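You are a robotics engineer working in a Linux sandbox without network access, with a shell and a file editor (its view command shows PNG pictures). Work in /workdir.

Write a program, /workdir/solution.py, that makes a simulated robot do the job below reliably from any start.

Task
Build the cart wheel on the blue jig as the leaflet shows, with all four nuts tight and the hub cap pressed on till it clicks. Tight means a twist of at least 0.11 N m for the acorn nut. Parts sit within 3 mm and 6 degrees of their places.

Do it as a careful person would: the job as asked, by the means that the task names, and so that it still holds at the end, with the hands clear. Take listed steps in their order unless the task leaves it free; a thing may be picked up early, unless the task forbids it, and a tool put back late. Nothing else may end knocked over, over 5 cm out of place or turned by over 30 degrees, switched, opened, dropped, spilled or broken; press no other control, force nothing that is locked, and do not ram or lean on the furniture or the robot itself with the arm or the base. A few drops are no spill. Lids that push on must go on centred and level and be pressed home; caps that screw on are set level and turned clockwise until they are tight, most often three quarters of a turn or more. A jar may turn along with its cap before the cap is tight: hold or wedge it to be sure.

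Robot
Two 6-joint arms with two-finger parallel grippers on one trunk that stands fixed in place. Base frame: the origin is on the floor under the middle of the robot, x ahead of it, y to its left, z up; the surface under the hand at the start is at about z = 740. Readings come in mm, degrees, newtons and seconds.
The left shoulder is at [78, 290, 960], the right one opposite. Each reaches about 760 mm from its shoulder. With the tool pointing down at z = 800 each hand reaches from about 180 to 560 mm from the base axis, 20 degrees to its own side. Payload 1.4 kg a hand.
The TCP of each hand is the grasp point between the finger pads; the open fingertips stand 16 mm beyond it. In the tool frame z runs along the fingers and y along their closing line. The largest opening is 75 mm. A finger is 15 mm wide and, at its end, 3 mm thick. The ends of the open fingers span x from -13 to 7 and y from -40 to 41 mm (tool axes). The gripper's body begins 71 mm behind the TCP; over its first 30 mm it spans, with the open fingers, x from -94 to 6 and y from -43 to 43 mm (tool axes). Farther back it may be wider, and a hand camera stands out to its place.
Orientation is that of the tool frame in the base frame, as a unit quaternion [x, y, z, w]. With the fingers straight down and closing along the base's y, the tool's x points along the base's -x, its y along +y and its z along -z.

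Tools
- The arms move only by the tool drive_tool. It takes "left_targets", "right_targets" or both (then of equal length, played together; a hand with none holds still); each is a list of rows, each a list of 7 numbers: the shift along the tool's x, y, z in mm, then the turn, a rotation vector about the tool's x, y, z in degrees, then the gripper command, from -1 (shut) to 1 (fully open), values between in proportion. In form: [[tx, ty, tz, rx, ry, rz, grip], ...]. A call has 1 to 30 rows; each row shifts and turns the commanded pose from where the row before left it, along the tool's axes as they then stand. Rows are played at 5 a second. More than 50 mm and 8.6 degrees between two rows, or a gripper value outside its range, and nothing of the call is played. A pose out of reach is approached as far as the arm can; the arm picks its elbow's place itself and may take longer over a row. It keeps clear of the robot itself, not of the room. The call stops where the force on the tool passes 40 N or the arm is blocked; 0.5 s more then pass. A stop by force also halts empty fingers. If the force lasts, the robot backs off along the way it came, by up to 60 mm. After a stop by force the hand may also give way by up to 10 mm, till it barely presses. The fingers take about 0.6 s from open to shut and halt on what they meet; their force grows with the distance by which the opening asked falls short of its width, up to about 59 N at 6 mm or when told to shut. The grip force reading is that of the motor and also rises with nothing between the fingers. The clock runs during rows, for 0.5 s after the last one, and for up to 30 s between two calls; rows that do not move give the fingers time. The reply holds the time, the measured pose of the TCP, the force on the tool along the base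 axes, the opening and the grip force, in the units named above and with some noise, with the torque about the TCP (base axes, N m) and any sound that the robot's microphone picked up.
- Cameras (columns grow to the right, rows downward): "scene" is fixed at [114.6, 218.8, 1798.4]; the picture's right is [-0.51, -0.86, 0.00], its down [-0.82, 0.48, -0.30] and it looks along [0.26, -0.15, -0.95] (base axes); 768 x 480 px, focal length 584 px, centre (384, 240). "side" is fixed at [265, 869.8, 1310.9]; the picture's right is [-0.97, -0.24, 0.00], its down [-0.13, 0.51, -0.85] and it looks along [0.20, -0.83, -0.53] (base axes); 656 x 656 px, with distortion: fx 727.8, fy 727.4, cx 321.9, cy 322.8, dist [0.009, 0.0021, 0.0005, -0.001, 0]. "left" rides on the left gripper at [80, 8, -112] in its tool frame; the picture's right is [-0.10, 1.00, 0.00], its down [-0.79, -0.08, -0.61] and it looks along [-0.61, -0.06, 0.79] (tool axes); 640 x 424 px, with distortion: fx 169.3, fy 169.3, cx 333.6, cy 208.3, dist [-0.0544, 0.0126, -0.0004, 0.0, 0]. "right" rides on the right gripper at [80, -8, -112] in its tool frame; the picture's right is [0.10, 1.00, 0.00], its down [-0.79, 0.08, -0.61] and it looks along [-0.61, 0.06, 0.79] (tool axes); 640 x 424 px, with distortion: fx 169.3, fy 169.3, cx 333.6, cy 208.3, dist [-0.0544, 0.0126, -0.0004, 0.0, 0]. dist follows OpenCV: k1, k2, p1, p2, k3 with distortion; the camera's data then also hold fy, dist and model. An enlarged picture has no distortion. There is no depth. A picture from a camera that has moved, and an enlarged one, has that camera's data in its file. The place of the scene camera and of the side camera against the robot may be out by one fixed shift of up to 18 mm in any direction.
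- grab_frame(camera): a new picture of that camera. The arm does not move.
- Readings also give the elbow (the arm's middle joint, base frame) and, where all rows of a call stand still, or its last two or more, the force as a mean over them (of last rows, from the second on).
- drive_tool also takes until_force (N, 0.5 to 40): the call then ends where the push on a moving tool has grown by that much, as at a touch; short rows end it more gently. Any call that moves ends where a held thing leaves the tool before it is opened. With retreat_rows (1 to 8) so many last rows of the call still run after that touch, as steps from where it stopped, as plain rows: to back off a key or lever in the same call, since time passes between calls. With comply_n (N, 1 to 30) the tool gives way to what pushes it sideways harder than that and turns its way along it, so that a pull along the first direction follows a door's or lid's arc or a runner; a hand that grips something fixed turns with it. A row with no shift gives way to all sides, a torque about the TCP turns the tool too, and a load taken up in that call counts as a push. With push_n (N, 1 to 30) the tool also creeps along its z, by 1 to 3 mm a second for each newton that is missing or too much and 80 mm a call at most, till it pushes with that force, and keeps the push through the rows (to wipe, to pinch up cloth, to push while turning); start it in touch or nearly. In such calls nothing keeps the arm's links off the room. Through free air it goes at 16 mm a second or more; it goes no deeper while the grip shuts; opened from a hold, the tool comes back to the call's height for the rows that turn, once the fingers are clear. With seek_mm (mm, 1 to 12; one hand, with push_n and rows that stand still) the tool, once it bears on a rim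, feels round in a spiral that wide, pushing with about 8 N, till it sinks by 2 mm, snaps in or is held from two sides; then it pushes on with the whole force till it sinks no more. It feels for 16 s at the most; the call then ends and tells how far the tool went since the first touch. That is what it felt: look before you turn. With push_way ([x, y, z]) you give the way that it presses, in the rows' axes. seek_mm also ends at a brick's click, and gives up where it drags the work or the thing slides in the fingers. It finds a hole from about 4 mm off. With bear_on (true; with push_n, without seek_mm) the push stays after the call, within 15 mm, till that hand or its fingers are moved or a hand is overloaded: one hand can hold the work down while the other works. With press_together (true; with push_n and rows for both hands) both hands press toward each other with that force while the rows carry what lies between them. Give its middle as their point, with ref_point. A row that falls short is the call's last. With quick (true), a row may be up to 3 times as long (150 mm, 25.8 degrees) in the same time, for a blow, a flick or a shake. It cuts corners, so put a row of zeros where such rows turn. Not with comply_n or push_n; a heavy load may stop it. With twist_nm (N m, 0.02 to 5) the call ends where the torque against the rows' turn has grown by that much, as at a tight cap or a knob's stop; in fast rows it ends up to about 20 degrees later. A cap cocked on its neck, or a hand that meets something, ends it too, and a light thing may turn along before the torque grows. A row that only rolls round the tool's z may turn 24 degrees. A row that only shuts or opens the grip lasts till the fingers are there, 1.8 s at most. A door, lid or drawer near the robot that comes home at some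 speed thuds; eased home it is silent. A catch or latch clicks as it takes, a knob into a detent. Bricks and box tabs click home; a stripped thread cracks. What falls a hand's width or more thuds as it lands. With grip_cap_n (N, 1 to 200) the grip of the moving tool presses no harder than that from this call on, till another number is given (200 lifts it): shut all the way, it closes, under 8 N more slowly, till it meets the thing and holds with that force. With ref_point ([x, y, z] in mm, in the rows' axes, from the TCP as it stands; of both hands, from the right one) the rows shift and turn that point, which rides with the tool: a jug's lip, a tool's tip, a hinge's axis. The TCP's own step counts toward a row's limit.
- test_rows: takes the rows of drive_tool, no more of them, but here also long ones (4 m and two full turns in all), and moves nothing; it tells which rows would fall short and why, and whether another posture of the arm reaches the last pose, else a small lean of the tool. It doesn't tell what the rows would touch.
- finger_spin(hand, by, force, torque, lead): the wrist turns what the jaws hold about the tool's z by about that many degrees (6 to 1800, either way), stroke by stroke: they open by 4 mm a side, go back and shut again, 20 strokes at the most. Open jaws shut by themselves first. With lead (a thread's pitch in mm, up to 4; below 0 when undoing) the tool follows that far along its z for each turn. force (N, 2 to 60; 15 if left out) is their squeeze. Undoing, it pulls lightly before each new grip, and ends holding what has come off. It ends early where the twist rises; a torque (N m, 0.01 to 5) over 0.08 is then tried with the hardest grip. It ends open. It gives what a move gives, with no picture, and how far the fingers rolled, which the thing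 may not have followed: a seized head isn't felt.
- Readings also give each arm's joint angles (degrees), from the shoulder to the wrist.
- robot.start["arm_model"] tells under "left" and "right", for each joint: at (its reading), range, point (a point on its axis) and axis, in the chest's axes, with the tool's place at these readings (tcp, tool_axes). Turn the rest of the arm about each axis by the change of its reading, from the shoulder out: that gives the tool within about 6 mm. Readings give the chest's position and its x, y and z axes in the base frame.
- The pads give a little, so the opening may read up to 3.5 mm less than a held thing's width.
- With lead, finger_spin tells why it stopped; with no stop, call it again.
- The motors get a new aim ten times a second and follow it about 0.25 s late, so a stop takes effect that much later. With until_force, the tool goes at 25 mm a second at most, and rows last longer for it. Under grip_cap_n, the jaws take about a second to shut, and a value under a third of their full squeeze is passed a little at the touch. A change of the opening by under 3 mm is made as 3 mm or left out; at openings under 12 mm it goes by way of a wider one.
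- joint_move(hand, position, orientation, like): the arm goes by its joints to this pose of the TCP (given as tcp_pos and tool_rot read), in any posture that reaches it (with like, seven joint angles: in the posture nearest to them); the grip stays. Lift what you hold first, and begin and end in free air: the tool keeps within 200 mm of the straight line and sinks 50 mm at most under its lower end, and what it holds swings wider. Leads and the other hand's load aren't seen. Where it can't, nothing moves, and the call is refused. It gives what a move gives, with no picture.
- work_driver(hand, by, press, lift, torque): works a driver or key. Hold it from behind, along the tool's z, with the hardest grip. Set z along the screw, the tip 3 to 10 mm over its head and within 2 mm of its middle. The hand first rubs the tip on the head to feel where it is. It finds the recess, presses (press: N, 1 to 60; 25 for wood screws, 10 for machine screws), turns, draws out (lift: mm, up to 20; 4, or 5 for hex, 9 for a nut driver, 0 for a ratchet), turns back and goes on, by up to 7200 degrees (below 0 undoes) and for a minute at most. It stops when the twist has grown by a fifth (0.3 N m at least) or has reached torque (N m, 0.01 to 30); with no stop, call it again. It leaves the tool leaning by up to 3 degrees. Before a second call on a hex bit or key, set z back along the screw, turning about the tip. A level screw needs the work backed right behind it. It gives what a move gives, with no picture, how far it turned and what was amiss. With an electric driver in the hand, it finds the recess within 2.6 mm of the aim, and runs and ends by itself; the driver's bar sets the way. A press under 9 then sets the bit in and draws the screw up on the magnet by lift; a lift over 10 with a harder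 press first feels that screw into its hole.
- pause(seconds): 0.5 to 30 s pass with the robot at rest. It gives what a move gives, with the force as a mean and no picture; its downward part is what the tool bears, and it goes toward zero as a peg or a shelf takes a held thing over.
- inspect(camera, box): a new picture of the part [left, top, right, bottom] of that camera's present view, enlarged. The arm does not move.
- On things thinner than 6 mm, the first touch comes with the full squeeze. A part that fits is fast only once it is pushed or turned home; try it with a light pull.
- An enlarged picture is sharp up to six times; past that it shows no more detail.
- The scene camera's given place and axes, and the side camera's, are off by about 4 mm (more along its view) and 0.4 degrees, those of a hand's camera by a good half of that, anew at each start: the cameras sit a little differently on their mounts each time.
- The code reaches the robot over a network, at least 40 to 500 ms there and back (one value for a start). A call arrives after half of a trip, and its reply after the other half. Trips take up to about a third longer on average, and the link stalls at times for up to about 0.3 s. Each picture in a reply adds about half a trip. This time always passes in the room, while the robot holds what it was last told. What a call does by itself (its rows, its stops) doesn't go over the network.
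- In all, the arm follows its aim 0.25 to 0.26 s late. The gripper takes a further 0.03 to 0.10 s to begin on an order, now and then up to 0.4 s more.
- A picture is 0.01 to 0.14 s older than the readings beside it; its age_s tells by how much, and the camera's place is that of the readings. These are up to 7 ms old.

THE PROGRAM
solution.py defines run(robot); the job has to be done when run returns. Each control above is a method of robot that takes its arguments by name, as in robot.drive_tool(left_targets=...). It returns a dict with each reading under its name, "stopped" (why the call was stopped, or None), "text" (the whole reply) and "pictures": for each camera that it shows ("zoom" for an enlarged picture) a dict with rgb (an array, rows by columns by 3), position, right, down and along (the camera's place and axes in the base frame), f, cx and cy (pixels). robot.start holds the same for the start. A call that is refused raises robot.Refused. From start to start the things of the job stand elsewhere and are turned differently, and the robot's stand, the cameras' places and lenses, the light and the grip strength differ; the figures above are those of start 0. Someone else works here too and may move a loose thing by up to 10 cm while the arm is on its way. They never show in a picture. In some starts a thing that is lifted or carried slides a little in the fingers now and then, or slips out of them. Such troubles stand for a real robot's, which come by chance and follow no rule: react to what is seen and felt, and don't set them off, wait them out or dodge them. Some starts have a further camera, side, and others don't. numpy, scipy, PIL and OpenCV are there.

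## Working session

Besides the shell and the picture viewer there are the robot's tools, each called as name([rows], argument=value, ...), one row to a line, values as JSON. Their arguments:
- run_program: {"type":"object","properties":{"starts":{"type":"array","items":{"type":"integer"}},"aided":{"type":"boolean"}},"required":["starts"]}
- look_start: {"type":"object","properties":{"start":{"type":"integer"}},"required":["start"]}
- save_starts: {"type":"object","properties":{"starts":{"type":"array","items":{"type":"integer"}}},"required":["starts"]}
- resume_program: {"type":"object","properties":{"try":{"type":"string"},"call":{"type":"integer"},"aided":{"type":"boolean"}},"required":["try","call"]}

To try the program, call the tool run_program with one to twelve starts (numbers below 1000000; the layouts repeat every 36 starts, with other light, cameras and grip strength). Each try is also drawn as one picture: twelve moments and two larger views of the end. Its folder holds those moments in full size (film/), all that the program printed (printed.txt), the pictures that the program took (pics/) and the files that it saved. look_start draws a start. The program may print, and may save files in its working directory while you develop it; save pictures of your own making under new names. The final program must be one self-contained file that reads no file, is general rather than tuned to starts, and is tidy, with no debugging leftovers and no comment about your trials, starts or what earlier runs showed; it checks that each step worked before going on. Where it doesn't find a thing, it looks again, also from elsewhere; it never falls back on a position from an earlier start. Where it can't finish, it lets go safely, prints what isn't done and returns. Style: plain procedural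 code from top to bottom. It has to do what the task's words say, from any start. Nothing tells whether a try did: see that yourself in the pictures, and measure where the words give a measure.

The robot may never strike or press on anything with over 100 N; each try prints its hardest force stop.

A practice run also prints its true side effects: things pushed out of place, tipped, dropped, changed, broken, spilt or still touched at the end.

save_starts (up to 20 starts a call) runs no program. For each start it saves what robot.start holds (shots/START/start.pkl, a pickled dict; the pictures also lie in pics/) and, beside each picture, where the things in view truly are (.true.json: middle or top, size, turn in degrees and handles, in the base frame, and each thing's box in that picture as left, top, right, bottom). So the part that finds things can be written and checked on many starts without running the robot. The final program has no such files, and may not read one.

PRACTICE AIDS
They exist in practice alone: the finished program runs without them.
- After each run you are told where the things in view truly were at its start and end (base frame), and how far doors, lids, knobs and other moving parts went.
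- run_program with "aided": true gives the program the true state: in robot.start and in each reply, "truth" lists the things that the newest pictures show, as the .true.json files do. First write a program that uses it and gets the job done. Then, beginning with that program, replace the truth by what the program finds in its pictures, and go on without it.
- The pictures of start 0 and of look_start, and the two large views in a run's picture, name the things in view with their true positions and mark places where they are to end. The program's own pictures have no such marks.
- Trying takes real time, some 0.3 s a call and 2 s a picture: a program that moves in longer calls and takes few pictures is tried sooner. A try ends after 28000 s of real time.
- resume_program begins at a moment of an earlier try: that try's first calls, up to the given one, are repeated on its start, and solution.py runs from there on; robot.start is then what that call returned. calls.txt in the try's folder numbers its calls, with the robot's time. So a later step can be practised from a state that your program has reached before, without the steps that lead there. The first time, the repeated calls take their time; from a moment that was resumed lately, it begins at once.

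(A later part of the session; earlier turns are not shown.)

```bash
cd /workdir && cat src/p7_pick.py
```

```text
# ---------------------------------------------------------------- taking a part

# width between the pads, distance of their middle from the axis, height of the fingers' lowest corner, squeeze,
# and by how much the opening may read less than the width
Grip = namedtuple('Grip', 'width aside height squeeze slack', defaults=[4.5])
GRIPS = {
    'bolt': Grip(8, 0, 8.5, 200),
    'lower bearing': Grip(28, 0, 5.2, 200),
    'spacer': Grip(18.6, 0, 14, 200),
    'red rim half': Grip(33, 0, 37, 200),
    'upper bearing': Grip(33, 0, 6, 200),
    'tyre': Grip(41.5, 83, 20, 200),
    'white rim half': Grip(9.8, 58.6, 4.7, 200),
    'washer': Grip(19, 0, 1.1, 20),
    'nut': Grip(14.1, 0, 5, 200),
    'seal': Grip(32, 0, 2.8, 40),
    'cap': Grip(40.6, 0, 13, 30),
    'fallen spacer': Grip(28, 0, 3, 200, 14),
    'fallen nut': Grip(22.6, 0, 2.5, 200, 13),
    'fallen bolt': Grip(22.2, 0, 1.8, 200, 18.5),
}
# The white half is pinched aslant, so that the outer finger bears on both its flange and the foot of its wall.
SLANTS = {'white rim half': 34}
WEIGHTS = {'tyre': 3.5, 'red rim half': 1.8, 'white rim half': 1.4}
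GENTLE = 7      # a squeeze under which the fingers shut slowly, and so do not jerk the rail
YAWS = np.arange(-100, 101, 5)


def grasp_at(kind, place, yaw, tilt, side, above=0, spare=0):
    """The hand's pose at that height over its hold on a part, with the fingers open by spare more than its width."""
    aside, height = GRIPS[kind].aside, GRIPS[kind].height
    slant = SLANTS.get(kind, 0)
    corner = [-0.8 if kind == 'washer' else -3, side * (aside + above * np.tan(slant * RAD)),
              height + above + spare / 2 * np.sin(slant * RAD)]
    return pose(rz(yaw) @ rx(-side * slant) @ pointing(0, tilt), place[:3, 3] + rz(yaw) @ corner) @ shift(*-CORNER)


def merit(hand, target, opening, things):
    """How well a hand pose suits: 0 at best, under -10 where it cannot be used."""
    q = joints_for(hand, target)
    room = min((q - LOWEST).min(), (HIGHEST - q).min())
    if room < 1:
        return -99.0
    points = apply(target, hand_points(hand, opening))
    high = points[:, 2] > points[:, 2].min() + 22
    tips, body = clearance(points[~high], things), clearance(points[high], things)
    across = -(SIDE[hand] * (points[:, 1] - world['jig']['pose'][1, 3])).min()
    camera = (target @ arms[hand]['mount'])[:3, 3]
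    trunk = max(camera[0] - 195, camera[2] - 920, abs(camera[1]) - 380)
    return (1.2 * min(room - 9, 0) + 0.1 * min(room - 25, 0) + 0.2 * min(q[2] - 55, 0) + 0.05 * min(q[2] - 68, 0)
            + 0.5 * min(tips - 5, 0) + 8 * min(tips - 0.5, 0) + min(body - 12, 0) + 0.15 * min(110 - across, 0)
            + 2 * min(trunk, 0) - 0.03 * abs(q[4] - 90) - 0.01 * abs(q[5]))


def covered(hand, target, thing, things):
    """The share of a thing that the others hide from the hand's camera."""
    points = apply(thing['pose'], np.vstack([corners(4, KINDS[thing['kind']].outer, z) for z in (2, 12)]))
    eye, unseen = (target @ arms[hand]['mount'])[:3, 3], np.zeros(len(points), bool)
    for other in things:
        if norm(other['pose'][:3, 3] - points[0]) < 160:
            back = inv(body_of(other))
            unseen |= hidden(apply(back, points), apply(back, eye), other['shape'], 1)
    return unseen.mean()


def best_swing(merits):
    """Worth, first yaw and last yaw of the best clockwise swing by a whole number of a nut's flats."""
    return max((merits[first:first + n + 1].min() + n / 4, YAWS[first + n], YAWS[first])
               for n in (12, 24) for first in range(len(YAWS) - n))


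def on_ridge(thing):
    return thing['kind'] == 'washer' and world['rail'] is not None and abs(thing['pose'][2, 3] - TABLE - RIDGE) < 5


def dip_for(thing, yaw):
    """How much lower the fingers take a washer that overhangs the ridge; less where they could pinch the ridge."""
    return np.interp(abs(yaw - yaw_of(world['rail'])), (35, 55), (0, 2.1)) if on_ridge(thing) else 0


def grasp_yaws(thing):
    """The yaws at which a part can be gripped, and what each costs: a nut by its flats, a washer across the ridge."""
    if thing['kind'] == 'nut':
        return {wrap(yaw_of(thing['pose']) + 30, 60) + turn: 0 for turn in (-60, 0, 60)}
    if on_ridge(thing):
        across = yaw_of(world['rail'])
        return {across + side * turn: (70 - turn) ** 2 / 200 for side in (1, -1) for turn in range(40, 71, 5)}
    return dict.fromkeys(YAWS, 0)


def best_grasp(thing, things, like=None):
    """Worth, hand, yaw, tilt and side of the grasp that suits best both where the part lies and at its seat."""
    kind, place = thing['kind'], thing['pose']
    seat = shift(z=SEATS[kind].release) @ thing['seat']
    width, aside, symmetry = GRIPS[kind].width, GRIPS[kind].aside, KINDS[kind].symmetry
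    around = [other for other in things if other is not thing]
    costs = grasp_yaws(thing)
    yaws = np.array(list(costs))
    ways = list(itertools.product(SIDE, range(0 if kind in SLANTS else 12, 55, 6), (1, -1) if aside else (0,)))
    if like:
        yaws = yaws[abs(yaws - like[1]) <= max(15, abs(yaws - like[1]).min())]
        ways = [way for way in ways if way[0] == like[0] and abs(way[1] - like[2]) < 7 and way[2] == like[3]]
    best = (-np.inf,)
    for hand, tilt, side in ways:
        grasps = [grasp_at(kind, place, yaw, tilt, side, 0, 14) for yaw in yaws]
        here = np.array([merit(hand, grasp, width + 14, around) for grasp in grasps])
        if here.max() + 6 * (kind == 'nut') < best[0]:
            continue
        here -= [8 * covered(hand, grasp, thing, around) if worth > -45 else 0 for grasp, worth in zip(grasps, here)]
        releases = [grasp_at(kind, seat, yaw, tilt, side, 0, 10) for yaw in YAWS]
        there = np.array([merit(hand, release, width + 10, assembly()) for release in releases])
        for yaw, score in zip(yaws, here):
            fitting = abs(wrap(YAWS - yaw_of(seat) - yaw + yaw_of(place), symmetry or 5)) < 2.6
            score += there[fitting].max() if kind != 'nut' else best_swing(there)[0]
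            best = max(best, (score - 0.05 * tilt - costs[yaw], hand, yaw, tilt, side))
    dbg('grasp', kind, best)  #D
    return best


def fallen_grasp(thing, things, like=None):
    """The same for a fallen part. A hand that leans far over towards the part's foot can stand it up at once."""
    kind, place = thing['kind'], thing['pose']
    around, best = [other for other in things if other is not thing], (-np.inf,)
    for hand, turn, tilt in itertools.product(SIDE, (0, 90, 180, 270), range(12, 55, 6)):
        yaw = wrap(yaw_of(place) + turn)
        if not like or (hand == like[0] and abs(wrap(yaw - like[1])) < 50):
            grasp = grasp_at(kind, place, yaw, tilt, 0, 0, 14)
            worth = merit(hand, grasp, GRIPS[kind].width + 14, around) - 8 * covered(hand, grasp, thing, around)
            best = max(best, (worth - 0.05 * tilt - 12 * (turn > 0 or tilt < 45), hand, yaw, tilt, 0))
    dbg('grasp', kind, best)  #D
    return best


def choose_grasp(thing, like=None):
    worth, *grasp = (fallen_grasp if thing['kind'] in FALLEN else best_grasp)(thing, everything(), like)
    if worth < -45:
        raise Trouble(f"no hand can take the {thing['kind']}")
    return grasp


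def assembly():
    """The jig and the parts on it that can still be seen."""
    inside = ('lower bearing', 'spacer') if any(thing['kind'] == 'upper bearing' for thing in world['built']) else ()
    return [world['jig'], *(thing for thing in world['built'] if thing['kind'] not in inside)]


def find_again(hand, thing, reach, rise, turn=None):
    """Measures a loose part against the hand. What it stands on is known, which corrects the hand's height."""
    kind = KINDS[thing['kind']]
    view = look(hand, apply(thing['pose'], (0, 0, kind.face * 0.6)), 2.4 * kind.outer + 2 * reach + 22)
    trial = dict(thing)
    if not view or locate([view], trial, reach, [t for t in everything() if t is not thing], turn, rise) < 0.45:
        dbg('find_again failed', trial.get('match'))  #D
        return False
    dbg('find_again', thing['kind'], trial['match'], trial['count'], untwist(inv(thing['pose']) @ trial['pose']))  #D
    thing['pose'] = stood(trial, thing['pose'][2, 3])
    arms[hand]['patch'] = shift(z=thing['pose'][2, 3] - trial['pose'][2, 3]) @ arms[hand]['patch']
    return True


def play_in_hand(thing, size=1.0):
    """The ways in which a held part can lie otherwise than thought: along the pads, and turned about its axis."""
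    kind, back = thing['kind'], thing['pose'][:3, :3].T
    loose = 1.5 if GRIPS[kind].aside else 0.15
    ways = block_diag(back * [1.5, loose, 1.5], back * [2 * loose, 3, 2 * loose])
    return size * np.c_[ways, [0, 0, 0, 0, 0, 4 if KINDS[kind].symmetry else 0]]


def measure_held(views, part, screens=()):
    """Measures a held part: where it was, and failing that farther round and turned between the pads."""
    start, place = part['pose'], place_of(part, views)
    axes = (place @ inv(start))[:3, [0, 2]].T
    pivot = shift(*CORNER * [0, 0, 0.7])
    turns = [(0, tilt, 0) for tilt in (0, 4, -4, 8, -8, 14, -14, 22, -22)]
    if GRIPS[part['kind']].aside:
        spins = (0, 3, -3, 6, -6) if KINDS[part['kind']].symmetry else (0,)
        turns = list(itertools.product(np.arange(-6, 7, 2), (0, 3, -3), spins))
    best, match = start, 0.37
    for reach, turns in ((2.4, [(0, 0, 0)]), (9, turns)):
        shifts, trials = grid(*((way, reach, reach / (6 if reach < 3 else 13)) for way in axes)), []
        for roll, tilt, spin in turns:
            part['pose'] = pivot @ pose(rx(roll) @ ry(tilt)) @ inv(pivot) @ start @ pose(rz(spin))
            step_by, score = best_shift(views, [part], shifts, screens)
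            grip = start @ inv(place) @ step_by @ place_of(part, views)
            trials.append((score - norm((roll, tilt, spin)) / 400, grip))
        part['pose'] = max(trials, key=lambda trial: trial[0])[1]
        fit(views, [part], [(part, play_in_hand(part))], screens, reaches=(6, 4, 3, 2, 2))
        if part['match'] > match + 0.08:
            best, match = part['pose'], part['match']
        if match > 0.75:
            break
    part.update(pose=best, match=match)
    return best is not start


def measure_built(views, part, screens):
    """Measures a part that has been set in, and rests anywhere on the way to its seat."""
    kind, start = part['kind'], part['pose']
    reach = SEATS[kind].entry / 2 + 2
    shifts = grid(((1, 0, 0), 0.8, 0.8), ((0, 1, 0), 0.8, 0.8), ((0, 0, 1), reach, 0.6)) + [0, 0, reach - 2]
    part['pose'] = part['seat'] @ pose(rz(yaw_of(start) - yaw_of(part['seat'])))
    part['pose'] = best_shift(views, [part], shifts, screens)[0] @ part['pose']
    fit(views, [part], [(part, [1, 1, 1.5, 2, 2, 4 if KINDS[kind].symmetry else 0])], screens, reaches=(6, 4, 3, 2, 2))
    if part['match'] < 0.4:
        part['pose'] = start
    return part['match'] > 0.4


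def close_on(hand, kind, target):
    """Shuts the fingers. Where they stand aslant, the hand sinks meanwhile, so that the lower one stays low."""
    width, squeeze = GRIPS[kind].width, GRIPS[kind].squeeze
    if kind in SLANTS:
        path = line_to(hand, hand_pose(hand), shift(z=-3) @ target, 2)
        follow(hand, path, np.linspace(arms[hand]['opening'], width + 4, len(path)), free=False)
    set_fingers(hand, 0, 5, grip_cap_n=squeeze)


def land_astride(hand, thing, way):
    """Sets the fingertips down on what a flat part lies on, on both sides of its middle; False if that fails."""
    for beyond in (4, 5, 6, 6, 6):
        target = grasp_at(thing['kind'], thing['pose'], *way)
        corner = apply(target, CORNER)
        start = shift(*-3 * shoulder_way(hand, corner)[0]) @ target
        if miss_of(hand, start, CORNER)[2] > 1.5:
            move(hand, start, pace=3, free=False)
        settle(hand, start, CORNER, (1, 1, 1.5, 2, 2, 3))
        sink(hand, corner, beyond - miss_of(hand, target, CORNER)[2])
        if not find_again(hand, thing, 3, 3):
            return False
        miss = miss_of(hand, grasp_at(thing['kind'], thing['pose'], *way), CORNER)[:3] @ rz(way[0])
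        dbg('   landed', miss)  #D
        if abs(miss[0]) < 2.2 and abs(miss[1]) < 2.5 and miss[2] > -0.8:
            return True
    return False


def holds(hand, kind):
    return -GRIPS[kind].slack < arms[hand]['width'] - GRIPS[kind].width < 3


def hold(hand, part, grip):
    forget(part)
    part.update(hand=hand, holder=hand, pose=grip)
    arms[hand]['held'] = part


def take(part):
    """Picks a loose part up; False if it is not where it was seen, or the fingers have missed it."""
    kind = part['kind']
    width, aside, height = GRIPS[kind][:3]
    hand, *way = choose_grasp(part)
    arm, top = arms[hand], max(tube[5] for tube in part['shape']['tubes'])
    doubt = 20 if kind == 'washer' else 15
    travel(hand, grasp_at(kind, part['pose'], *way, top - height + 35), min(width + 30, 75))
    if not find_again(hand, part, doubt, doubt + 1, 8 if KINDS[kind].outer > 50 else None):
        return False
    _, *way = choose_grasp(part, (hand, *way))
    flat, dip = kind == 'washer' and not on_ridge(part), dip_for(part, way[0])
    spare = 8 if flat else 16
    for above, reach, allowed in ((top - height + 8, 5, 2.5), (4 - 2 * dip, 2.5, 1.2)):
        target = grasp_at(kind, part['pose'], *way, above, spare)
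        move(hand, target, pace=10, opening=width + spare)
        settle(hand, target, CORNER, (allowed, allowed, 2, 2, 2, 2), 3)
        if not find_again(hand, part, reach, reach, 5) and kind not in FALLEN:
            return False
    if not flat:
        target = grasp_at(kind, part['pose'], *way, -dip, spare)
        settle(hand, target, CORNER, (1.2, 1.2, 0.7, 1.5, 1.5, 1.5))
        if on_ridge(part):
            settle(hand, target, CORNER, (2, 2.5, 1, 4, 4, 4))
    elif not land_astride(hand, part, way):
        return False
    target, before = grasp_at(kind, part['pose'], *way), hand_pose(hand)
    dbg('at grasp', miss_of(hand, target, CORNER)[:3] @ rz(way[0]))  #D
    if on_ridge(part):
        set_fingers(hand, 0, 5, grip_cap_n=GENTLE)
    close_on(hand, kind, target)
    dbg('closed', arm['width'], miss_of(hand, target, CORNER)[:3] @ rz(way[0]), arm['force'])  #D
    if not holds(hand, kind) or norm(miss_of(hand, before, CORNER)[:3]) > 8:
        relax(hand, width + spare)
        move(hand, grasp_at(kind, part['pose'], *way, top - height + 20), pace=8)
        return False
    grip = inv(target if aside else before) @ part['pose']
    grip[1, 3] = (inv(target) @ part['pose'])[1, 3]
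    part['home'] = inv(arm['patch']) @ part['pose']
    hold(hand, part, grip)
    move(hand, shift(z=25) @ hand_pose(hand), pace=8)
    view = look(hand, place_of(part)[:3, 3], 2.4 * KINDS[kind].outer + 30)
    seen = view and measure_held([view], part)
    dbg('in hand', arm['width'], part['match'], part['count'], untwist(inv(grip) @ part['pose']), arm['force'])  #D
    if aside and not seen:
        raise Trouble(f'the {kind} hangs askew in the fingers')
    return True


def open_hand(part):
    """Opens the fingers and draws the hand up, along the fingers where they stand aslant."""
    hand, place = part['holder'], place_of(part)
    away = unit((hand_pose(hand)[:3, 3] - place[:3, 3]) * [1, 1, 0]) * np.tan(SLANTS.get(part['kind'], 0) * RAD)
    part.update(holder=None, grip=part['pose'], pose=place)
    arms[hand]['held'] = None
    set_fingers(hand, GRIPS[part['kind']].width + 12)
    move(hand, shift(*35 * away[:2], 35) @ hand_pose(hand), pace=8)


def bare_table(hand):
    """Places in the hand's easy reach that its camera shows bare, and what lack of room costs at each."""
    travel(hand, within_reach(hand, (380, 300 * SIDE[hand], TABLE + 225), 0, 5))
    ground, _, wood, open_ground = table_map(picture_of(hand, [90, 0, 550, 305]), everything())
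    bare = (open_ground > 0) & (wood > 0.5)
    room = cv2.distanceTransform(bare.astype('u1'), cv2.DIST_L2, 3) * CELL
    spots = ground[::8, ::8][room[::8, ::8] > 24] * [1, 1, 0] + [0, 0, TABLE]
    rounds = [(thing['pose'][:2, 3], KINDS[thing['kind']].outer if thing['kind'] in KINDS else 130)
              for thing in everything()]
    return [(spot, max(40 - min(norm(spot[:2] - middle) - radius for middle, radius in rounds), 0))
            for spot in spots if 335 < spot[0] < 520 and 140 < spot[1] * SIDE[hand] < 505]


def ways_to_rest(part, spot):
    """Poses in which a held part can be left at the spot, and what each costs.

    A fallen part is stood up, or else laid down where and how the next grasp can do that.
    """
    kind, hand = part['kind'], part['holder']
    ahead = heading(hand, spot)
    if kind not in FALLEN:
        return [(pose(rz(ahead), spot), 0)]
    ways = [(pose(rz(ahead + turn) @ ry(-lean), spot + [0, 0, lean / 8]) @ inv(part['shape']['frame']), lean / 3)
            for turn in range(-90, 91, 15) for lean in (0, 6, 12)]
    for turn in range(-165, 181, 15):
        home = pose(rz(ahead + turn), spot)
        later = merit(hand, grasp_at(kind, home, ahead + turn, 48, 0, 0, 14), GRIPS[kind].width + 14, everything())
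        ways.append((home, 20 - max(later, -15) + abs(turn) / 20))
    return ways


def find_new_home(part):
    """Chooses a free place on the open table for a held part; a washer is laid there with the hand leaning little."""
    hand = part['holder']
    spots, things = bare_table(hand), everything()
    if spots and part['kind'] == 'washer':
        part['pose'] = inv(grasp_at('washer', np.eye(4), 0, 36, 0))
    else:
        foot = (60, 300 * SIDE[hand])
        spots = sorted(spots, key=lambda spot: spot[1] + abs(norm(spot[0][:2] - foot) - 390) / 12)[:30]
    homes = [(merit(hand, over(part, home, 0), GRIPS[part['kind']].width + 14, things) - cost - crowding, home)
             for spot, crowding in spots for home, cost in ways_to_rest(part, spot)]
    part['home'] = max(homes, key=lambda home: home[0], default=(0, part['home']))[1]
    dbg('ASIDE', untwist(part['home'] @ part['shape']['frame']), len(spots), max([h[0] for h in homes], default=0), joints_for(hand, over(part, part['home'], 0)))  #D


def put_back(part):
    """Sets a held part down where it was taken, but a washer or a fallen part on the open table."""
    hand = part['holder']
    arms[hand]['patch'] = np.eye(4)
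    with suppress(Slip):
        if part['kind'] in ('washer', *FALLEN):
            find_new_home(part)
        home = part['home']
        if norm(offset(part, home)[:2]) > 15:
            travel(hand, over(part, home, 20))
        move(hand, over(part, home, 3), pace=5)
        touch_down(hand, home[:3, 3], offset(part, home)[2])
    open_hand(part)
```

```bash
cd /workdir && sed -n 1,330p src/p8_place.py
```

```text
# ---------------------------------------------------------------- setting a part in

# height of the seat on the jig; heights over it at which the part meets its guide, and at which the fingers let it go
Seat = namedtuple('Seat', 'height entry release')
SEATS = {
    'bolt': Seat(35.9, 4.6, 0),
    'lower bearing': Seat(12.8, 59.5, 0),
    'spacer': Seat(24.8, 47.5, 0),
    'red rim half': Seat(10.7, 17, 0),
    'upper bearing': Seat(54, 18.3, 7),
    'tyre': Seat(14, 28.5, 13),
    'white rim half': Seat(44.3, 21.7, 11),
    'washer': Seat(47.3, 10.5, 3.5),
    'nut': Seat(50.3, 7.8, 7),
    'seal': Seat(66.6, 5.7, 0),
    'cap': Seat(48.1, 25.9, 11.9),
}
# a part is on its guide when it is this far under the entry, and this near to its axis
GUIDED = {'nut': (-0.5, 1.3), 'seal': (0.9, 1.6)}
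# level faces of the wheel: what they belong to, what covers them, and their height and radii
FACES = [('jig', 'red rim half', (10, 15, 80)), ('red rim half', 'white rim half', (44.2, 24, 60)),
         ('tyre', None, (55.3, 72, 92)), ('white rim half', None, (47.3, 25, 52))]
WATCHES = [(-10, 200, 128), (-80, 200, 112), (30, 205, 155)]
PITCH = 1.25
NUT_OPENING = 25
TIGHT = 0.35    # N m as read, of which the joints' friction takes up to half

# kind: radius and height at which the fingertips press on it, and their opening
PRESSES = {
    'upper bearing': (0, 12, 17),
    'tyre': (83, 41, 0),
    'white rim half': (65, 14.6, 0),
    'seal': (0, 7.8, 17),
    'cap': (0, 30.7, 8),
}


def adopt(view):
    """Takes the view's measured pose for that of its hand."""
    arm = arms[view['hand']]
    if min(norm(arm['q'] - q) for q, _, _ in arm['sightings']) > 10:
        record(view)
    arm['patch'] = view['pose'] @ inv(model_pose(view['hand'], arm['q'], arm['play']))


def watch(hand, place=WATCHES[0], way=travel):
    """Sets the hand's camera to look at the jig from the side."""
    spot = world['jig']['pose'][:3, 3] + np.multiply(place, [1, SIDE[hand], 1])
    target = within_reach(hand, spot, heading(hand, spot), 25)
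    if norm(untwist(inv(target) @ hand_pose(hand))) > 20:
        way(hand, target, opening=0)


def against_built(views, fixed, point, reach, screens=()):
    """Measures the views' poses against fixed things, and adopts them; gives those views for which this has worked."""
    playing = [(thing, [0.3, 0.3, 0, 0, 0, 0.3]) for thing in fixed if thing['kind'] == 'white rim half']
    unsure = views
    for wide, patched in ((reach, True), (14, False), (14, True)):
        for view in unsure:
            arm = arms[view['hand']]
            view['pose'] = hand_pose(view['hand']) if patched else model_pose(view['hand'], arm['q'], arm['play'])
            align(view, fixed, point, wide, screens)
        if unsure:
            fit(views, fixed, [(view, [2, 2, 2, 0.5, 0.5, 0.5]) for view in views] + playing, screens)
            unsure = [view for view in views if view['match'] <= 0.42]
    if unsure: dbg('UNSURE', [(v['hand'], v['match'], v['count']) for v in views])  #D
    views = [view for view in views if view['match'] > 0.42]
    DEV['was'] = [untwist(inv(hand_pose(v['hand'])) @ v['pose'])[:3] for v in views]  #D
    for view in views:
        adopt(view)
    return views


def sight(part, reach=3):
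    """Both cameras measure their hands and the part, held or not, against what is built."""
    fixed, size = [thing for thing in assembly() if thing is not part], KINDS[part['kind']].outer
    span = 2.2 * size + 110 if size > 50 else 150 if any(thing['kind'] == 'red rim half' for thing in fixed) else 115
    views = [view for view in (look(hand, apply(place_of(part), (0, 0, -3)), span) for hand in SIDE) if view]
    views, part['match'] = against_built(views, fixed, place_of(part)[:3, 3], reach, [part]), 0
    if not views:
        return False
    before = part['pose']  #D
    found = (measure_held if part['holder'] else measure_built)(views, part, fixed)
    dbg('sight', DEV['fits'], [(t['kind'][:3], round(t['match'], 2), t['count']) for t in (*fixed, part) if t['count'] > 100 or t is part], untwist(inv(before) @ part['pose']), *DEV['was'])  #D
    return found


def sight_surely(part, reach, content):
    """Sights the part, and again from other places until content says that this will do."""
    found = sight(part, reach)
    for place in (*WATCHES[1:], WATCHES[0]):
        if found and content(part):
            break
        watch(OTHER[part['hand']], place, move)
        found = sight(part, 8)
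    return found


def facing(part, seat, yaw):
    """The seat, turned so that the hand holds the part on it with that yaw."""
    return seat @ pose(rz(yaw - yaw_of(over(part, seat, 0))))


def swing_of(nut, seat):
    """The hand's first and last yaw in a stroke that turns the nut."""
    others = [thing for thing in assembly() if thing is not nut]
    merits = [merit(nut['holder'], over(nut, facing(nut, seat, yaw), 0), 26, others) for yaw in YAWS]
    return best_swing(np.array(merits))[1:]


def turned_seat(part, seat):
    """The seat, turned to that one of its equal positions which suits the holding hand best."""
    kind, hand = part['kind'], part['holder']
    if kind == 'nut':
        return facing(part, seat, swing_of(part, seat)[0])
    _, entry, release = SEATS[kind]
    seats = [seat @ pose(rz(yaw)) for yaw in range(0, 360, KINDS[kind].symmetry or 5)]
    merits = [merit(hand, over(part, turned, release), GRIPS[kind].width + 10, assembly())
              - 3 * out_of_sight(hand, over(part, turned, entry), apply(seat, (0, 0, entry))) for turned in seats]
    return seats[np.argmax(merits)]


def out_of_sight(hand, target, point):
    """Whether the hub hides the point from the hand's camera."""
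    hub = shape(tubes=[(0, 20, 0, 68)])
    point, eye = apply(inv(world['jig']['pose']), [point, (target @ arms[hand]['mount'])[:3, 3]])
    return hidden(point[None], eye, hub, 0)[0]


def over(part, seat, height):
    """The hand's pose that holds the part at that height over the seat."""
    return shift(z=height) @ seat @ inv(part['pose'])


def offset(part, seat):
    """Shift and turn of the part from its seat, in the world's axes."""
    place = place_of(part)
    return np.r_[place[:3, 3] - seat[:3, 3], untwist(place @ inv(seat))[3:]]


def line_up(part, seat, entry):
    """Corrects the hand until the part would meet its guide, if the shoulder alone lowered it."""
    kind = part['kind']
    lean = 1.2 if KINDS[kind].outer > 50 else 2.5
    keyed = KINDS[kind].symmetry > 0 and kind != 'nut'
    allowed = np.array([0.7, 0.7, 1.5, lean, lean, 4 if not keyed else 2.2 if kind == 'bolt' else 0.8])
    for nudges in (3, 3, 2, 0):
        sight(part, 3)
        for count in range(nudges + 1):
            miss = offset(part, seat if keyed else seat @ pose(rz(yaw_of(place_of(part)) - yaw_of(seat))))
            gap = miss[2] - entry
            miss[:2] += shoulder_way(part['holder'], place_of(part)[:3, 3])[0][:2] * gap
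            miss[2] = gap - np.clip(gap, 2, 6)
            good = norm(miss / allowed) < 1.5
            if good or count == nudges:
                break
            nudge(part['holder'], -miss, part['pose'][:3, 3], allowed)
        dbg('   line', count, gap, miss)  #D
        if good and count == 0:
            return


def wiggle(part, seat, height, push, shake, turns=2):
    """Presses the part towards that height over its seat, with a small circling force to free it."""
    hand, point = part['holder'], place_of(part)[:3, 3]
    arm, miss, step = arms[hand], offset(part, seat), np.zeros(6)
    wish = -np.r_[1.3 * miss[:2], np.clip(miss[2] - height, 0, 10), miss[3:]]
    rows = jacobian(hand, arm['q'], point)
    if push > 2 or turns == 1:
        step = np.linalg.solve(rows, wish * [0.3, 0.3, 1, 0.5, 0.5, 0])
    else:
        step[[1, 3, 4]] = np.linalg.solve(rows[:3, [1, 3, 4]], wish[:3])
    step /= max(abs(step).max() / 4, 1)
    arm['side'] = np.eye(6)[1] + np.clip(step, -1, 1) * [0, 0, 1, 0, 0, 0]
    middle = arm['q'] + step + trail(hand, arm['side'])
    send(hand, [middle + bend(hand, point, rz(60 * k) @ [shake * share, 0, -push])
                for k, share in enumerate([0, 0.7, *[1] * (6 * turns - 3), 0.7, 0.4, 0])])


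def on_guide(part):
    depth, slack = GUIDED.get(part['kind'], (2.5, 3))
    miss = offset(part, part['seat'])
    return miss[2] < SEATS[part['kind']].entry - depth and norm(miss[:2]) < slack


def enter(part):
    """Brings the part onto its guide, with another try wherever it comes to rest beside it."""
    hand, seat, entry = part['holder'], part['seat'], SEATS[part['kind']].entry
    for _ in range(6):
        move(hand, over(part, seat, entry + 5), pace=6, free=offset(part, seat)[2] > entry + 3)
        line_up(part, seat, entry)
        sink(hand, place_of(part)[:3, 3], offset(part, seat)[2] - entry + (3.25 if part['kind'] == 'nut' else 4.75))
        for shake in (1, 2, 0):
            found = sight(part)
            dbg('   enter', offset(part, seat), arms[hand]['force'])  #D
            if found and on_guide(part):
                return
            if shake == 0 or norm(offset(part, seat)[:2]) > 2.6:
                break
            wiggle(part, seat, entry - 5, 2, shake)
    raise Trouble(f"the {part['kind']} does not go into its place")


def lead_down(part):
    """Leads the part down its guide as far as the fingers have room, pressing harder while it sticks."""
    seat, height, push = part['seat'], SEATS[part['kind']].release, 1
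    while push < (5 if part['kind'] == 'washer' else 34) and on_guide(part) and offset(part, seat)[2] > height + 0.8:
        before = offset(part, seat)[2]
        wiggle(part, seat, height - 2, push, 1, 1)
        stuck = before - offset(part, seat)[2] < 4
        if stuck or not on_guide(part) or offset(part, seat)[2] < height + 0.8:
            sight(part)
        dbg('   lead', push, offset(part, seat), arms[part['holder']]['force'])  #D
        push += 3 * stuck


def set_in(part):
    """Brings the part down its guide, and again if it comes up when the strain is taken out of the arm."""
    for _ in range(4):
        if not on_guide(part):
            enter(part)
        lead_down(part)
        low = offset(part, part['seat'])[:3]
        relax(part['holder'])
        if norm(offset(part, part['seat'])[:3] - low) > 2:
            dbg('   JUMP', offset(part, part['seat'])[:3] - low, arms[part['holder']]['q'][2])  #D
            sight(part)
        if on_guide(part) and offset(part, part['seat'])[2] < low[2] + 2:
            return
        dbg('   AGAIN', offset(part, part['seat']))  #D
    raise Trouble(f"the {part['kind']} does not stay in its place")


def let_go(part, least_match):
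    """Opens the fingers and looks where the part has come to rest; False if it is not seen over its seat."""
    open_hand(part)
    if part['kind'] in FALLEN or norm(offset(part, part['seat'])[:2]) > 20:
        return False
    world['built'].append(part)
    sight_surely(part, 3, lambda _: seated(part) or part['match'] > 0.7)
    dbg('RESTS', part['kind'], offset(part, part['seat']), part['match'])  #D
    return part['match'] > least_match


def grip_again(part):
    """Grips a part that rests short of its seat, as it was held before."""
    hand, kind, seat = part['hand'], part['kind'], part['seat']
    target = shift(*offset(part, seat)[:3]) @ seat @ inv(part['grip'])
    above = shift(z=max(-miss_of(hand, target, CORNER)[2], 20)) @ target
    move(hand, above, target, pace=8, opening=GRIPS[kind].width + 12)
    sight(part)
    settle(hand, shift(*offset(part, seat)[:3]) @ seat @ inv(part['grip']), CORNER, (1.2, 1.2, 0.8, 2, 2, 2))
    close_on(hand, kind, hand_pose(hand))
    hold(hand, part, part['grip'])
    if not holds(hand, kind):
        raise Slip(f'the fingers have missed the {kind}')
    sight(part)


def press(part, spot, opening, force):
    """Presses on a spot of the part with the fingertips."""
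    hand, goal = part['hand'], pose(at=spot)
    target = max((pose(pointing(yaw, tilt), spot) @ shift(*-CORNER) for yaw in YAWS for tilt in range(12, 50, 6)),
                 key=lambda p: merit(hand, shift(z=3) @ p, opening, assembly()) + 3 * abs(p[2, 2]))
    tip = {'holder': hand, 'pose': inv(target) @ goal}
    move(hand, over(tip, goal, max(offset(tip, goal)[2], 20)), over(tip, goal, 8), pace=10, opening=opening)
    sight(part)
    settle(hand, over(tip, goal, 4), CORNER, (0.9, 0.9, 2, 3, 3, 5))
    sink(hand, spot, offset(tip, goal)[2] + 2)
    for push in np.linspace(0, force, 5)[1:]:
        wiggle(tip, goal, -3, push, 1, 1)
        dbg('   press', push, offset(tip, goal), arms[hand]['force'])  #D
        if part['kind'] == 'cap' and clicked():
            break
    relax(hand)
    move(hand, shift(z=30) @ hand_pose(hand), pace=8)
    sight_surely(part, 3, lambda _: seated(part) or part['match'] > 0.7)
    dbg('PRESSED', part['kind'], offset(part, part['seat']), part['match'])  #D


def clicked():
    return any('snap' in sound or 'click' in sound for sound in world['heard'])


def seated(part):
    miss = offset(part, part['seat'])
    return norm(miss[:2]) < 2.5 and miss[2] < (1 if part['kind'] in PRESSES else 1.4) and norm(miss[3:5]) < 4


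def count_in(part):
    """A part that has been seen on its seat serves as a landmark from then on, unless it is covered."""
    kind, seat = part['kind'], part['seat']
    slack = offset(part, seat)[:2] * (kind in ('tyre', 'white rim half', 'washer'))
    part['pose'] = shift(*slack) @ seat @ pose(rz(yaw_of(part['pose']) - yaw_of(seat)))
    part['shape'] = BUILT_SHAPES.get(kind, part['shape'])


def press_home(part):
    """Presses a part that has stopped short of its seat, on its highest side if it is wide or cocked."""
    for force in (20, 26, 30, 30):
        if seated(part) and (part['kind'] != 'cap' or clicked()):
            return
        radius, top, opening = PRESSES[part['kind']]
        if not radius and norm(offset(part, part['seat'])[3:5]) > 3:
            radius, opening = KINDS[part['kind']].outer - 4.5, 0
        spots = apply(part['pose'], corners(12, 2 * radius, top))
        press(part, spots[spots[:, 2].argmax()], opening, force)


def swing(hand, holding, first, last, step, push=0):
    """Turns the hand about a stud from one yaw to another; holding gives its pose for a yaw."""
    yaws = first + (last - first) * eased(int(abs(last - first) / step) + 2)
    path = [joints_for(hand, holding(yaw)) for yaw in yaws]
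    pressing = [bend(hand, apply(holding(first), CORNER), [0, 0, -push], q) for q in path]
    follow(hand, path, extra=pressing, free=False, quick=step > 5)


def start_nut(nut):
    """Turns the nut onto its bolt until it holds against a light pull. Its seat turns with it."""
    hand, seat, entry = nut['holder'], nut['seat'], SEATS['nut'].entry
    first, last = swing_of(nut, seat)
    for _ in range(6):
        enter(nut)
        swing(hand, lambda yaw: over(nut, facing(nut, seat, yaw), entry - 1.5), first, last, 4, 2.5)
        relax(hand)
        move(hand, shift(z=8) @ hand_pose(hand), pace=3, free=False)
        found, miss = sight(nut), offset(nut, seat)
        dbg('   pulled', first, last, miss)  #D
```

```bash
cd /workdir && sed -n 330,620p src/p8_place.py; cat src/dbg.py; cat dev/steps.py
```

```text
        dbg('   pulled', first, last, miss)  #D
        if found and miss[2] < entry + 0.8 and norm(miss[:2]) < 2:
            nut.update(seat=facing(nut, seat, yaw_of(hand_pose(hand))), started=True)
            relax(hand)
            return
    raise Trouble('a nut does not catch its thread')


def torque_on(hand, seat):
    """The torque with which the hand turns something clockwise about the seat, its joints' friction included."""
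    arm = arms[hand]
    return (arm['moment'] + np.cross(hand_pose(hand)[:3, 3] - seat[:3, 3], arm['force']) / 1000)[2]


def stroke(hand, holding, seat, start, end, step):
    """Turns the gripped nut in steps. Tells whether it resisted: by its torque, or by prising the jaws apart."""
    width = arms[hand]['width']
    yaws = np.linspace(start, end, max(int((start - end) / step + 0.7), 1) + 1)
    for first, last in zip(yaws, yaws[1:]):
        swing(hand, holding, first, last, 9 if step > 30 else 4)
        dbg('   stroke', first, yaw_of(hand_pose(hand)), arms[hand]['width'], arms[hand]['moment'][2], torque_on(hand, seat), miss_of(hand, holding(last), CORNER)[:3])  #D
        if torque_on(hand, seat) > TIGHT or arms[hand]['width'] > width + 0.8:
            return True
    return False


def plan_strokes(nut):
    """The hand that best turns the nut, its tilt, and its first and last yaw."""
    others, plans = [thing for thing in assembly() if thing is not nut], []
    for hand, tilt in itertools.product(SIDE, range(18, 55, 6)):
        grasps = [grasp_at('nut', nut['seat'], yaw, tilt, 0, 2) for yaw in YAWS]
        worth, *ends = best_swing(np.array([merit(hand, grasp, NUT_OPENING, others) for grasp in grasps]))
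        plans.append((worth - 0.05 * tilt, hand, tilt, *ends))
    dbg('plan', max(plans))  #D
    return max(plans)[1:]


def tighten(nut):
    """Turns the nut down stroke by stroke, until it is seated and has resisted in two strokes running."""
    hand, tilt, first, last = plan_strokes(nut)
    nut['hand'], seat = hand, nut['seat']
    height, flat = offset(nut, seat)[2], yaw_of(nut['pose']) + 30

    def holding(yaw):
        return grasp_at('nut', seat, yaw, tilt, 0, max(height, 0) + 1)
    watch(OTHER[hand])
    travel(hand, shift(z=30) @ holding(last), NUT_OPENING)
    unseen, resisted, astride = 360, False, False
    for _ in range(3000 // (first - last) + 10):
        start = first + 5 - (first + 5 - flat) % 60
        start += 60 * (start < last + 15)
        swing(hand, lambda yaw: shift(z=0 if astride else 30) @ holding(yaw), yaw_of(hand_pose(hand)), start, 9)
        if not astride:
            sight(nut, 6)
            move(hand, holding(start), pace=8)
        if (unseen > 300 or resisted or not astride) and sight(nut):
            height, unseen = (height + offset(nut, seat)[2]) / 2, 0
            dbg('   nut', height, offset(nut, seat), nut['match'])  #D
        settle(hand, holding(start), CORNER, (2.5, 2.5, 2, 3, 3, 6), 2)
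        set_fingers(hand, 0, 3, grip_cap_n=GRIPS['nut'].squeeze)
        was, astride = resisted, holds(hand, 'nut')
        resisted = astride and stroke(hand, holding, seat, start, last, 7 if was else 20 if height < 0.9 else 120)
        if astride:
            flat = yaw_of(hand_pose(hand))
            unseen, height = unseen + start - flat, height - (start - flat) * PITCH / 360
            nut['pose'] = seat @ pose(rz(flat - 30 - yaw_of(seat)), (0, 0, max(height, 0)))
        relax(hand, NUT_OPENING)
        done = was and resisted and height < 1
        astride = astride and norm(miss_of(hand, holding(flat), CORNER)[:2]) < 6
        if done or not astride:
            dbg('   lifted', done)  #D
            move(hand, shift(z=30) @ hand_pose(hand), pace=8)
        if done:
            return
    raise Trouble('a nut does not get tight')


def carry(part):
    """Holds a part that has been taken over its seat, the other hand watching."""
    kind, hand = part['kind'], part['holder']
    watch(OTHER[hand])
    part['seat'] = turned_seat(part, part['seat'])
    travel(hand, over(part, part['seat'], max(SEATS[kind].entry + 18, PIN_TOP + 12 - SEATS[kind].height)))
    if not sight_surely(part, 8, lambda _: True):
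        raise Trouble(f'the {kind} is not to be seen in the fingers')
    if joint_room(hand, over(part, part['seat'], SEATS[kind].entry)) < -3:
        raise Trouble(f'the {kind} lies askew in the fingers')


def held_flat(part):
    """Whether the hand leans so far that its camera would lose a washer behind the wheel's rim."""
    return part['kind'] == 'washer' and abs(hand_pose(part['holder'])[2, 2]) < np.cos(45 * RAD)


def bring(part):
    """Brings a part onto its guide and down it; False if it has ended somewhere else."""
    try:
        if 'grip' in part:
            grip_again(part)
        elif not take(part):
            return False
        elif part['kind'] in FALLEN or held_flat(part):
            put_back(part)
            return False
        else:
            carry(part)
        (start_nut if part['kind'] == 'nut' else set_in)(part)
        return let_go(part, 0.4)
    except Slip as slip:
        print(slip)
        dbg('SLIP', place_of(part)[:3, 3])  #D
        return let_go(part, 0.6)
    except Trouble as trouble:
        if not part['holder']:
            raise
        print(trouble)
        dbg('PUT BACK', trouble)  #D
        put_back(part)
        return False


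def resting_near(views, kind, middle, spots):
    """The part of that kind that best fits the views, if it rested on one of the spots round the middle."""
    trials = []
    for yaw in range(0, KINDS[kind].symmetry or 1, 20):
        thing = thing_of(kind, pose(rz(yaw), middle))
        step_by, score = best_shift(views, [thing], spots - middle, assembly())
        trials.append((score, step_by @ thing['pose']))
    thing['pose'] = max(trials, key=lambda trial: trial[0])[1]
    locate(views, thing, 2, assembly(), 10, 2)
    return {**thing, 'pose': stood(thing, middle[2])}


def find_on_wheel(kind):
    """Looks for a small part that has fallen onto a level face of what is built."""
    built, jig = [thing['kind'] for thing in [world['jig'], *world['built']]], world['jig']['pose']
    faces = [face for owner, cover, face in FACES if owner in built and cover not in built]
    hub, studs = apply(jig, (0, 0, 45)), apply(jig, [(*stud, 0) for stud in STUDS])
    for place in WATCHES:
        if kind not in missing() or KINDS[kind].outer > 25:
            return
        for hand in SIDE:
            watch(hand, place)
        views = against_built([view for view in (look(hand, hub, 280) for hand in SIDE) if view], assembly(), hub, 8)
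        trials = []
        for height, inner, outer in faces if views else ():
            spots = level_grid(outer, 1.5)
            spots = apply(jig, spots[(inner < norm(spots, axis=1)) & (norm(spots, axis=1) < outer)] + [0, 0, height])
            for middle in apply(jig, corners(8, inner + outer, height)):
                near = spots[norm(spots - middle, axis=1) < outer / 2]
                trials += [resting_near(views, name, middle, near) for name in KINDS if upright(name) == kind]
        dbg('on wheel', [(t['pose'][:3, 3].round(), round(t['match'], 2), t['count']) for t in trials if t['match'] > 0.5])  #D
        for thing in sorted(trials, key=lambda trial: -trial['match']):
            off_studs = norm((studs - thing['pose'][:3, 3])[:, :2], axis=1).min() > 9
            if thing['match'] > 0.7 and thing['count'] > 25 and off_studs:
                note(thing)


def search(kind, near):
    """Looks for a missing part on the table and on the wheel, beginning near a place."""
    if norm(near[:2] - world['jig']['pose'][:2, 3]) < 100:
        find_on_wheel(kind)
    survey(near, kind)


def seat_of(kind, stud):
    return world['jig']['pose'] @ pose(rz(30 if kind == 'bolt' else 0), (*stud, SEATS[kind].height))


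def next_part(kind, stud):
    """A loose part of that kind, with its seat: one that lies on the wheel, or else the nearest."""
    for searches_left in (3, 2, 1, 0):
        parts = [thing for thing in world['loose'] if upright(thing['kind']) == kind]
        if parts:
            part = min(parts, key=lambda thing: (thing['pose'][2, 3] < TABLE + 30, thing['pose'][0, 3]))
            part['seat'] = seat_of(kind, stud)
            return part
        if searches_left:
            search(kind, world['jig']['pose'][:3, 3])
    raise Trouble(f'no {kind} was found')


def check_washer(stud):
    """Looks whether the washer still lies on that stud, and builds it in again if it is found anywhere else."""
    seat = seat_of('washer', stud)
    washers = [thing for thing in world['built'] if thing['kind'] == 'washer']
    washer = min(washers, key=lambda thing: norm(offset(thing, seat)[:2]))
    for hand in SIDE:
        watch(hand)

    def in_place(_):
        return washer['match'] > 0.6 and seated(washer)
    seen = sight_surely(washer, 8, in_place) and in_place(washer)
    dbg('WASHER', seen, offset(washer, seat), washer['match'], washer['count'])  #D
    if not seen:
        forget(washer)
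        search('washer', seat[:3, 3])
        if 'washer' not in missing():
            return build_in('washer', stud)
        print('A washer is not to be seen.')
        world['built'].append(washer)
    count_in(washer)


def build_in(kind, stud):
    """Builds one part in, and does again what has not worked."""
    part, world['heard'] = None, []
    for _ in range(10):
        if kind == 'nut' and not part:
            check_washer(stud)
        part = part or next_part(kind, stud)
        if not bring(part):
            forget(part)
            search(kind, part['pose'][:3, 3])
            part = None
            continue
        if kind in PRESSES:
            press_home(part)
        if part.get('started'):
            tighten(part)
        if seated(part):
            count_in(part)
            return
    raise Trouble(f'the {kind} does not get onto its seat')


def fetch_washers():
    """Lays those washers on the open table which the wheel, once built, would put out of reach."""
    wheel = [thing_of(kind, seat_of(kind, (0, 0))) for kind in ('tyre', 'white rim half', 'upper bearing')]
    for _ in range(7):
        washers = [thing for thing in world['loose'] if thing['kind'] == 'washer']
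        for washer in washers:
            washer['seat'] = seat_of('washer', STUDS[0])
        shut_in = [washer for washer in washers if best_grasp(washer, wheel)[0] < best_grasp(washer, [])[0] - 3]
        if not shut_in:
            return
        washer = shut_in[0]
        try:
            if take(washer):
                put_back(washer)
        except Slip:
            open_hand(washer)
        forget(washer)
        survey(washer['pose'][:3, 3], 'washer')


# ---------------------------------------------------------------- the job

MIDST = [(0, 0)]
LEAFLET = [(kind, stud) for kind, studs in (
    ('bolt', STUDS), ('lower bearing', MIDST), ('spacer', MIDST), ('red rim half', MIDST), ('upper bearing', MIDST),
    ('tyre', MIDST), ('white rim half', MIDST), ('washer', STUDS), ('nut', STUDS), ('seal', MIDST), ('cap', MIDST),
) for stud in studs]


def clear_away():
    """Sets down what is still held, and takes both hands out of the way."""
    for hand, arm in arms.items():
        if arm['held']:
            put_back(arm['held'])
        elif arm['width'] < 45 and hand_pose(hand)[2, 3] < TABLE + 100:
            relax(hand, arm['width'] + 8)
    for hand in SIDE:
        park(hand)


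def run(robot):
    steps = list(LEAFLET)
    wake(robot)
    try:
        get_ready()
        survey()
        find_rail()
        fetch_washers()
        while steps:
            build_in(*steps[0])
            steps.pop(0)
    except (Trouble, robot.Refused) as trouble:
        print(f'Stopped: {trouble}.')
    try:
        clear_away()
    except (Trouble, robot.Refused) as trouble:
        print(f'The hands are not clear: {trouble}.')
    print('Not done: ' + ', '.join(kind for kind, _ in steps) if steps else 'The wheel is built.')

# ---------------------------------------------------------------- DEV
import pickle, time, os, copy
np.set_printoptions(precision=2, suppress=True, linewidth=200)
DEV = dict(calls=0, pics=0, fits=0, t=0, log=open('log.txt', 'a', buffering=1), t0=time.time())
def dbg(*a):
    print(f"[{DEV['calls']}|{DEV['t']:.0f}s]", *[f'{x:.2f}' if isinstance(x, (float, np.floating)) else x for x in a], file=DEV['log'])
class Abort(Exception): pass
class Spy:
    def __init__(s, r): s.r = r; s.start = r.start; s.Refused = r.Refused
    def __getattr__(s, name):
        def call(**kw):
            if DEV['t'] > DEV.get('limit', 1e9): DEV['limit'] = 1e9; raise Abort()
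            out = getattr(s.r, name)(**kw); DEV['calls'] += 1; DEV['t'] = out.get('time', DEV['t'])
            if name in ('inspect', 'grab_frame'): DEV['pics'] += 1
            else:
                DEV['reply'] = out
                for l in out['text'].split('\n'):
                    if not l.startswith(('stops so far', 'time', 'left_', 'right_', 'chest', 'left joints', 'right joints')): dbg('   >>', l[:300])
            if 'truth' in out: DEV['truth'] = out['truth']
            return out
        return call
_picture_of, _fit = picture_of, fit
def picture_of(hand, box):
    v = _picture_of(hand, box); v['n'] = DEV['pics']; v['call'] = DEV['calls']; return v
def lite(x):
    if isinstance(x, dict) and 'rgb' in x: return {k: copy.deepcopy(v) for k, v in x.items() if k not in ('rgb', 'slopes', 'fingers')}
    return {k: copy.deepcopy(v) for k, v in x.items() if k != 'shape'}
def keep(tag, views, things=(), **more):
    with open('views.pkl', 'ab') as f:
        pickle.dump(dict(tag=tag, views=[lite(v) for v in views if v], things=[lite(t) for t in things], mounts={h: arms[h]['mount'] for h in arms}, **more), f)
def fit(views, things, free, screens=(), **kw):
    allt = [*things, *screens]; items = [*views, *allt]
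    pre = [lite(x) for x in items]
    _fit(views, things, free, screens, **kw)
    DEV['fits'] += 1
    keep('fit', views, allt, n=len(things), pre=pre, free=[([x is i for x in items].index(True), s) for i, s in free], kw=kw, call=DEV['calls'], id=DEV['fits'])
def checkpoint(name):
    w = {k: v for k, v in world.items() if k != 'robot'}
    pickle.dump((w, arms, DEV['calls']), open(f'state_{name}.pkl', 'wb')); dbg('CHECKPOINT', name, f"real {time.time()-DEV['t0']:.0f} cpu {time.process_time():.0f}")
def restore(robot, path):
    w, a, DEV['calls'] = pickle.load(open(path, 'rb')); world.update(w, robot=robot, heard=[]); arms.update(a)
    for t in [world['jig'], *world['loose'], *world['built'], *[x['held'] for x in arms.values() if x['held']]]: t['shape'] = SHAPES[t['kind']]
    world.setdefault('rail',None)
    for t in world['built']:
        if 'seat' in t: t['shape']=BUILT_SHAPES.get(t['kind'],t['shape'])
_send=send
def send(hand,aims,opening=None,**o):
    a=arms[hand]; q0,aim0,lead=a['q'].copy(),a['aim'].copy(),a['lead'].copy()
    try: _send(hand,aims,opening,**o)
    finally:
        import inspect as _i
        with open('sends.pkl','ab') as f: pickle.dump(dict(call=DEV['calls'],hand=hand,by=[x.function for x in _i.stack(0)[1:4]],q0=q0,aim0=aim0,aims=np.array(aims),q=a['q'].copy(),aim=a['aim'].copy(),side=a['side'].copy(),lead=lead,burden=burden(hand),force=a['force'].copy(),held=a['held'] and a['held']['kind']),f)
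_enter=enter
def enter(part):
    if DROPS and part['kind']=='washer' and len(world['built'])==12 and not DEV.get('dropped') and int(world['jig']['pose'][0,3]*1000)%2:
        DEV['dropped']=1; h=part['holder']
        move(h,shift(*(world['jig']['pose'][:3,:3]@[-12,28,0]))@hand_pose(h),pace=6); dbg('DROP')
        set_fingers(h,30); raise Slip('dropped on purpose')
    _enter(part)
DROPS=0
def run(robot):
    if FROM: restore(Spy(robot),f'/workdir/runs/{FROM}.pkl')
    else:
        wake(Spy(robot)); get_ready(); checkpoint('cal')
        survey(); dbg('missing',missing(),[(t['kind'][:3],*t['pose'][:2,3].round()) for t in world['loose']]); find_rail(); checkpoint('s'); fetch_washers(); dbg('washers',[t['pose'][:3,3].round() for t in world['loose'] if t['kind']=='washer']); checkpoint('0')
    try:
        for i in range(len(world['built']),UPTO):
            DEV['limit']=DEV['t']+(750 if LEAFLET[i][0]=='nut' else 550) if DEV['t'] else 1e9
            dbg('STEP',i,LEAFLET[i]);build_in(*LEAFLET[i]);checkpoint(str(i+1))
    except (Trouble,Abort) as e:
        DEV['limit']=1e9
        dbg('TROUBLE',e); print('TROUBLE',i,repr(e)); checkpoint('trouble')
        for h in SIDE: world['robot'].grab_frame(camera=h)
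    clear_away()
```

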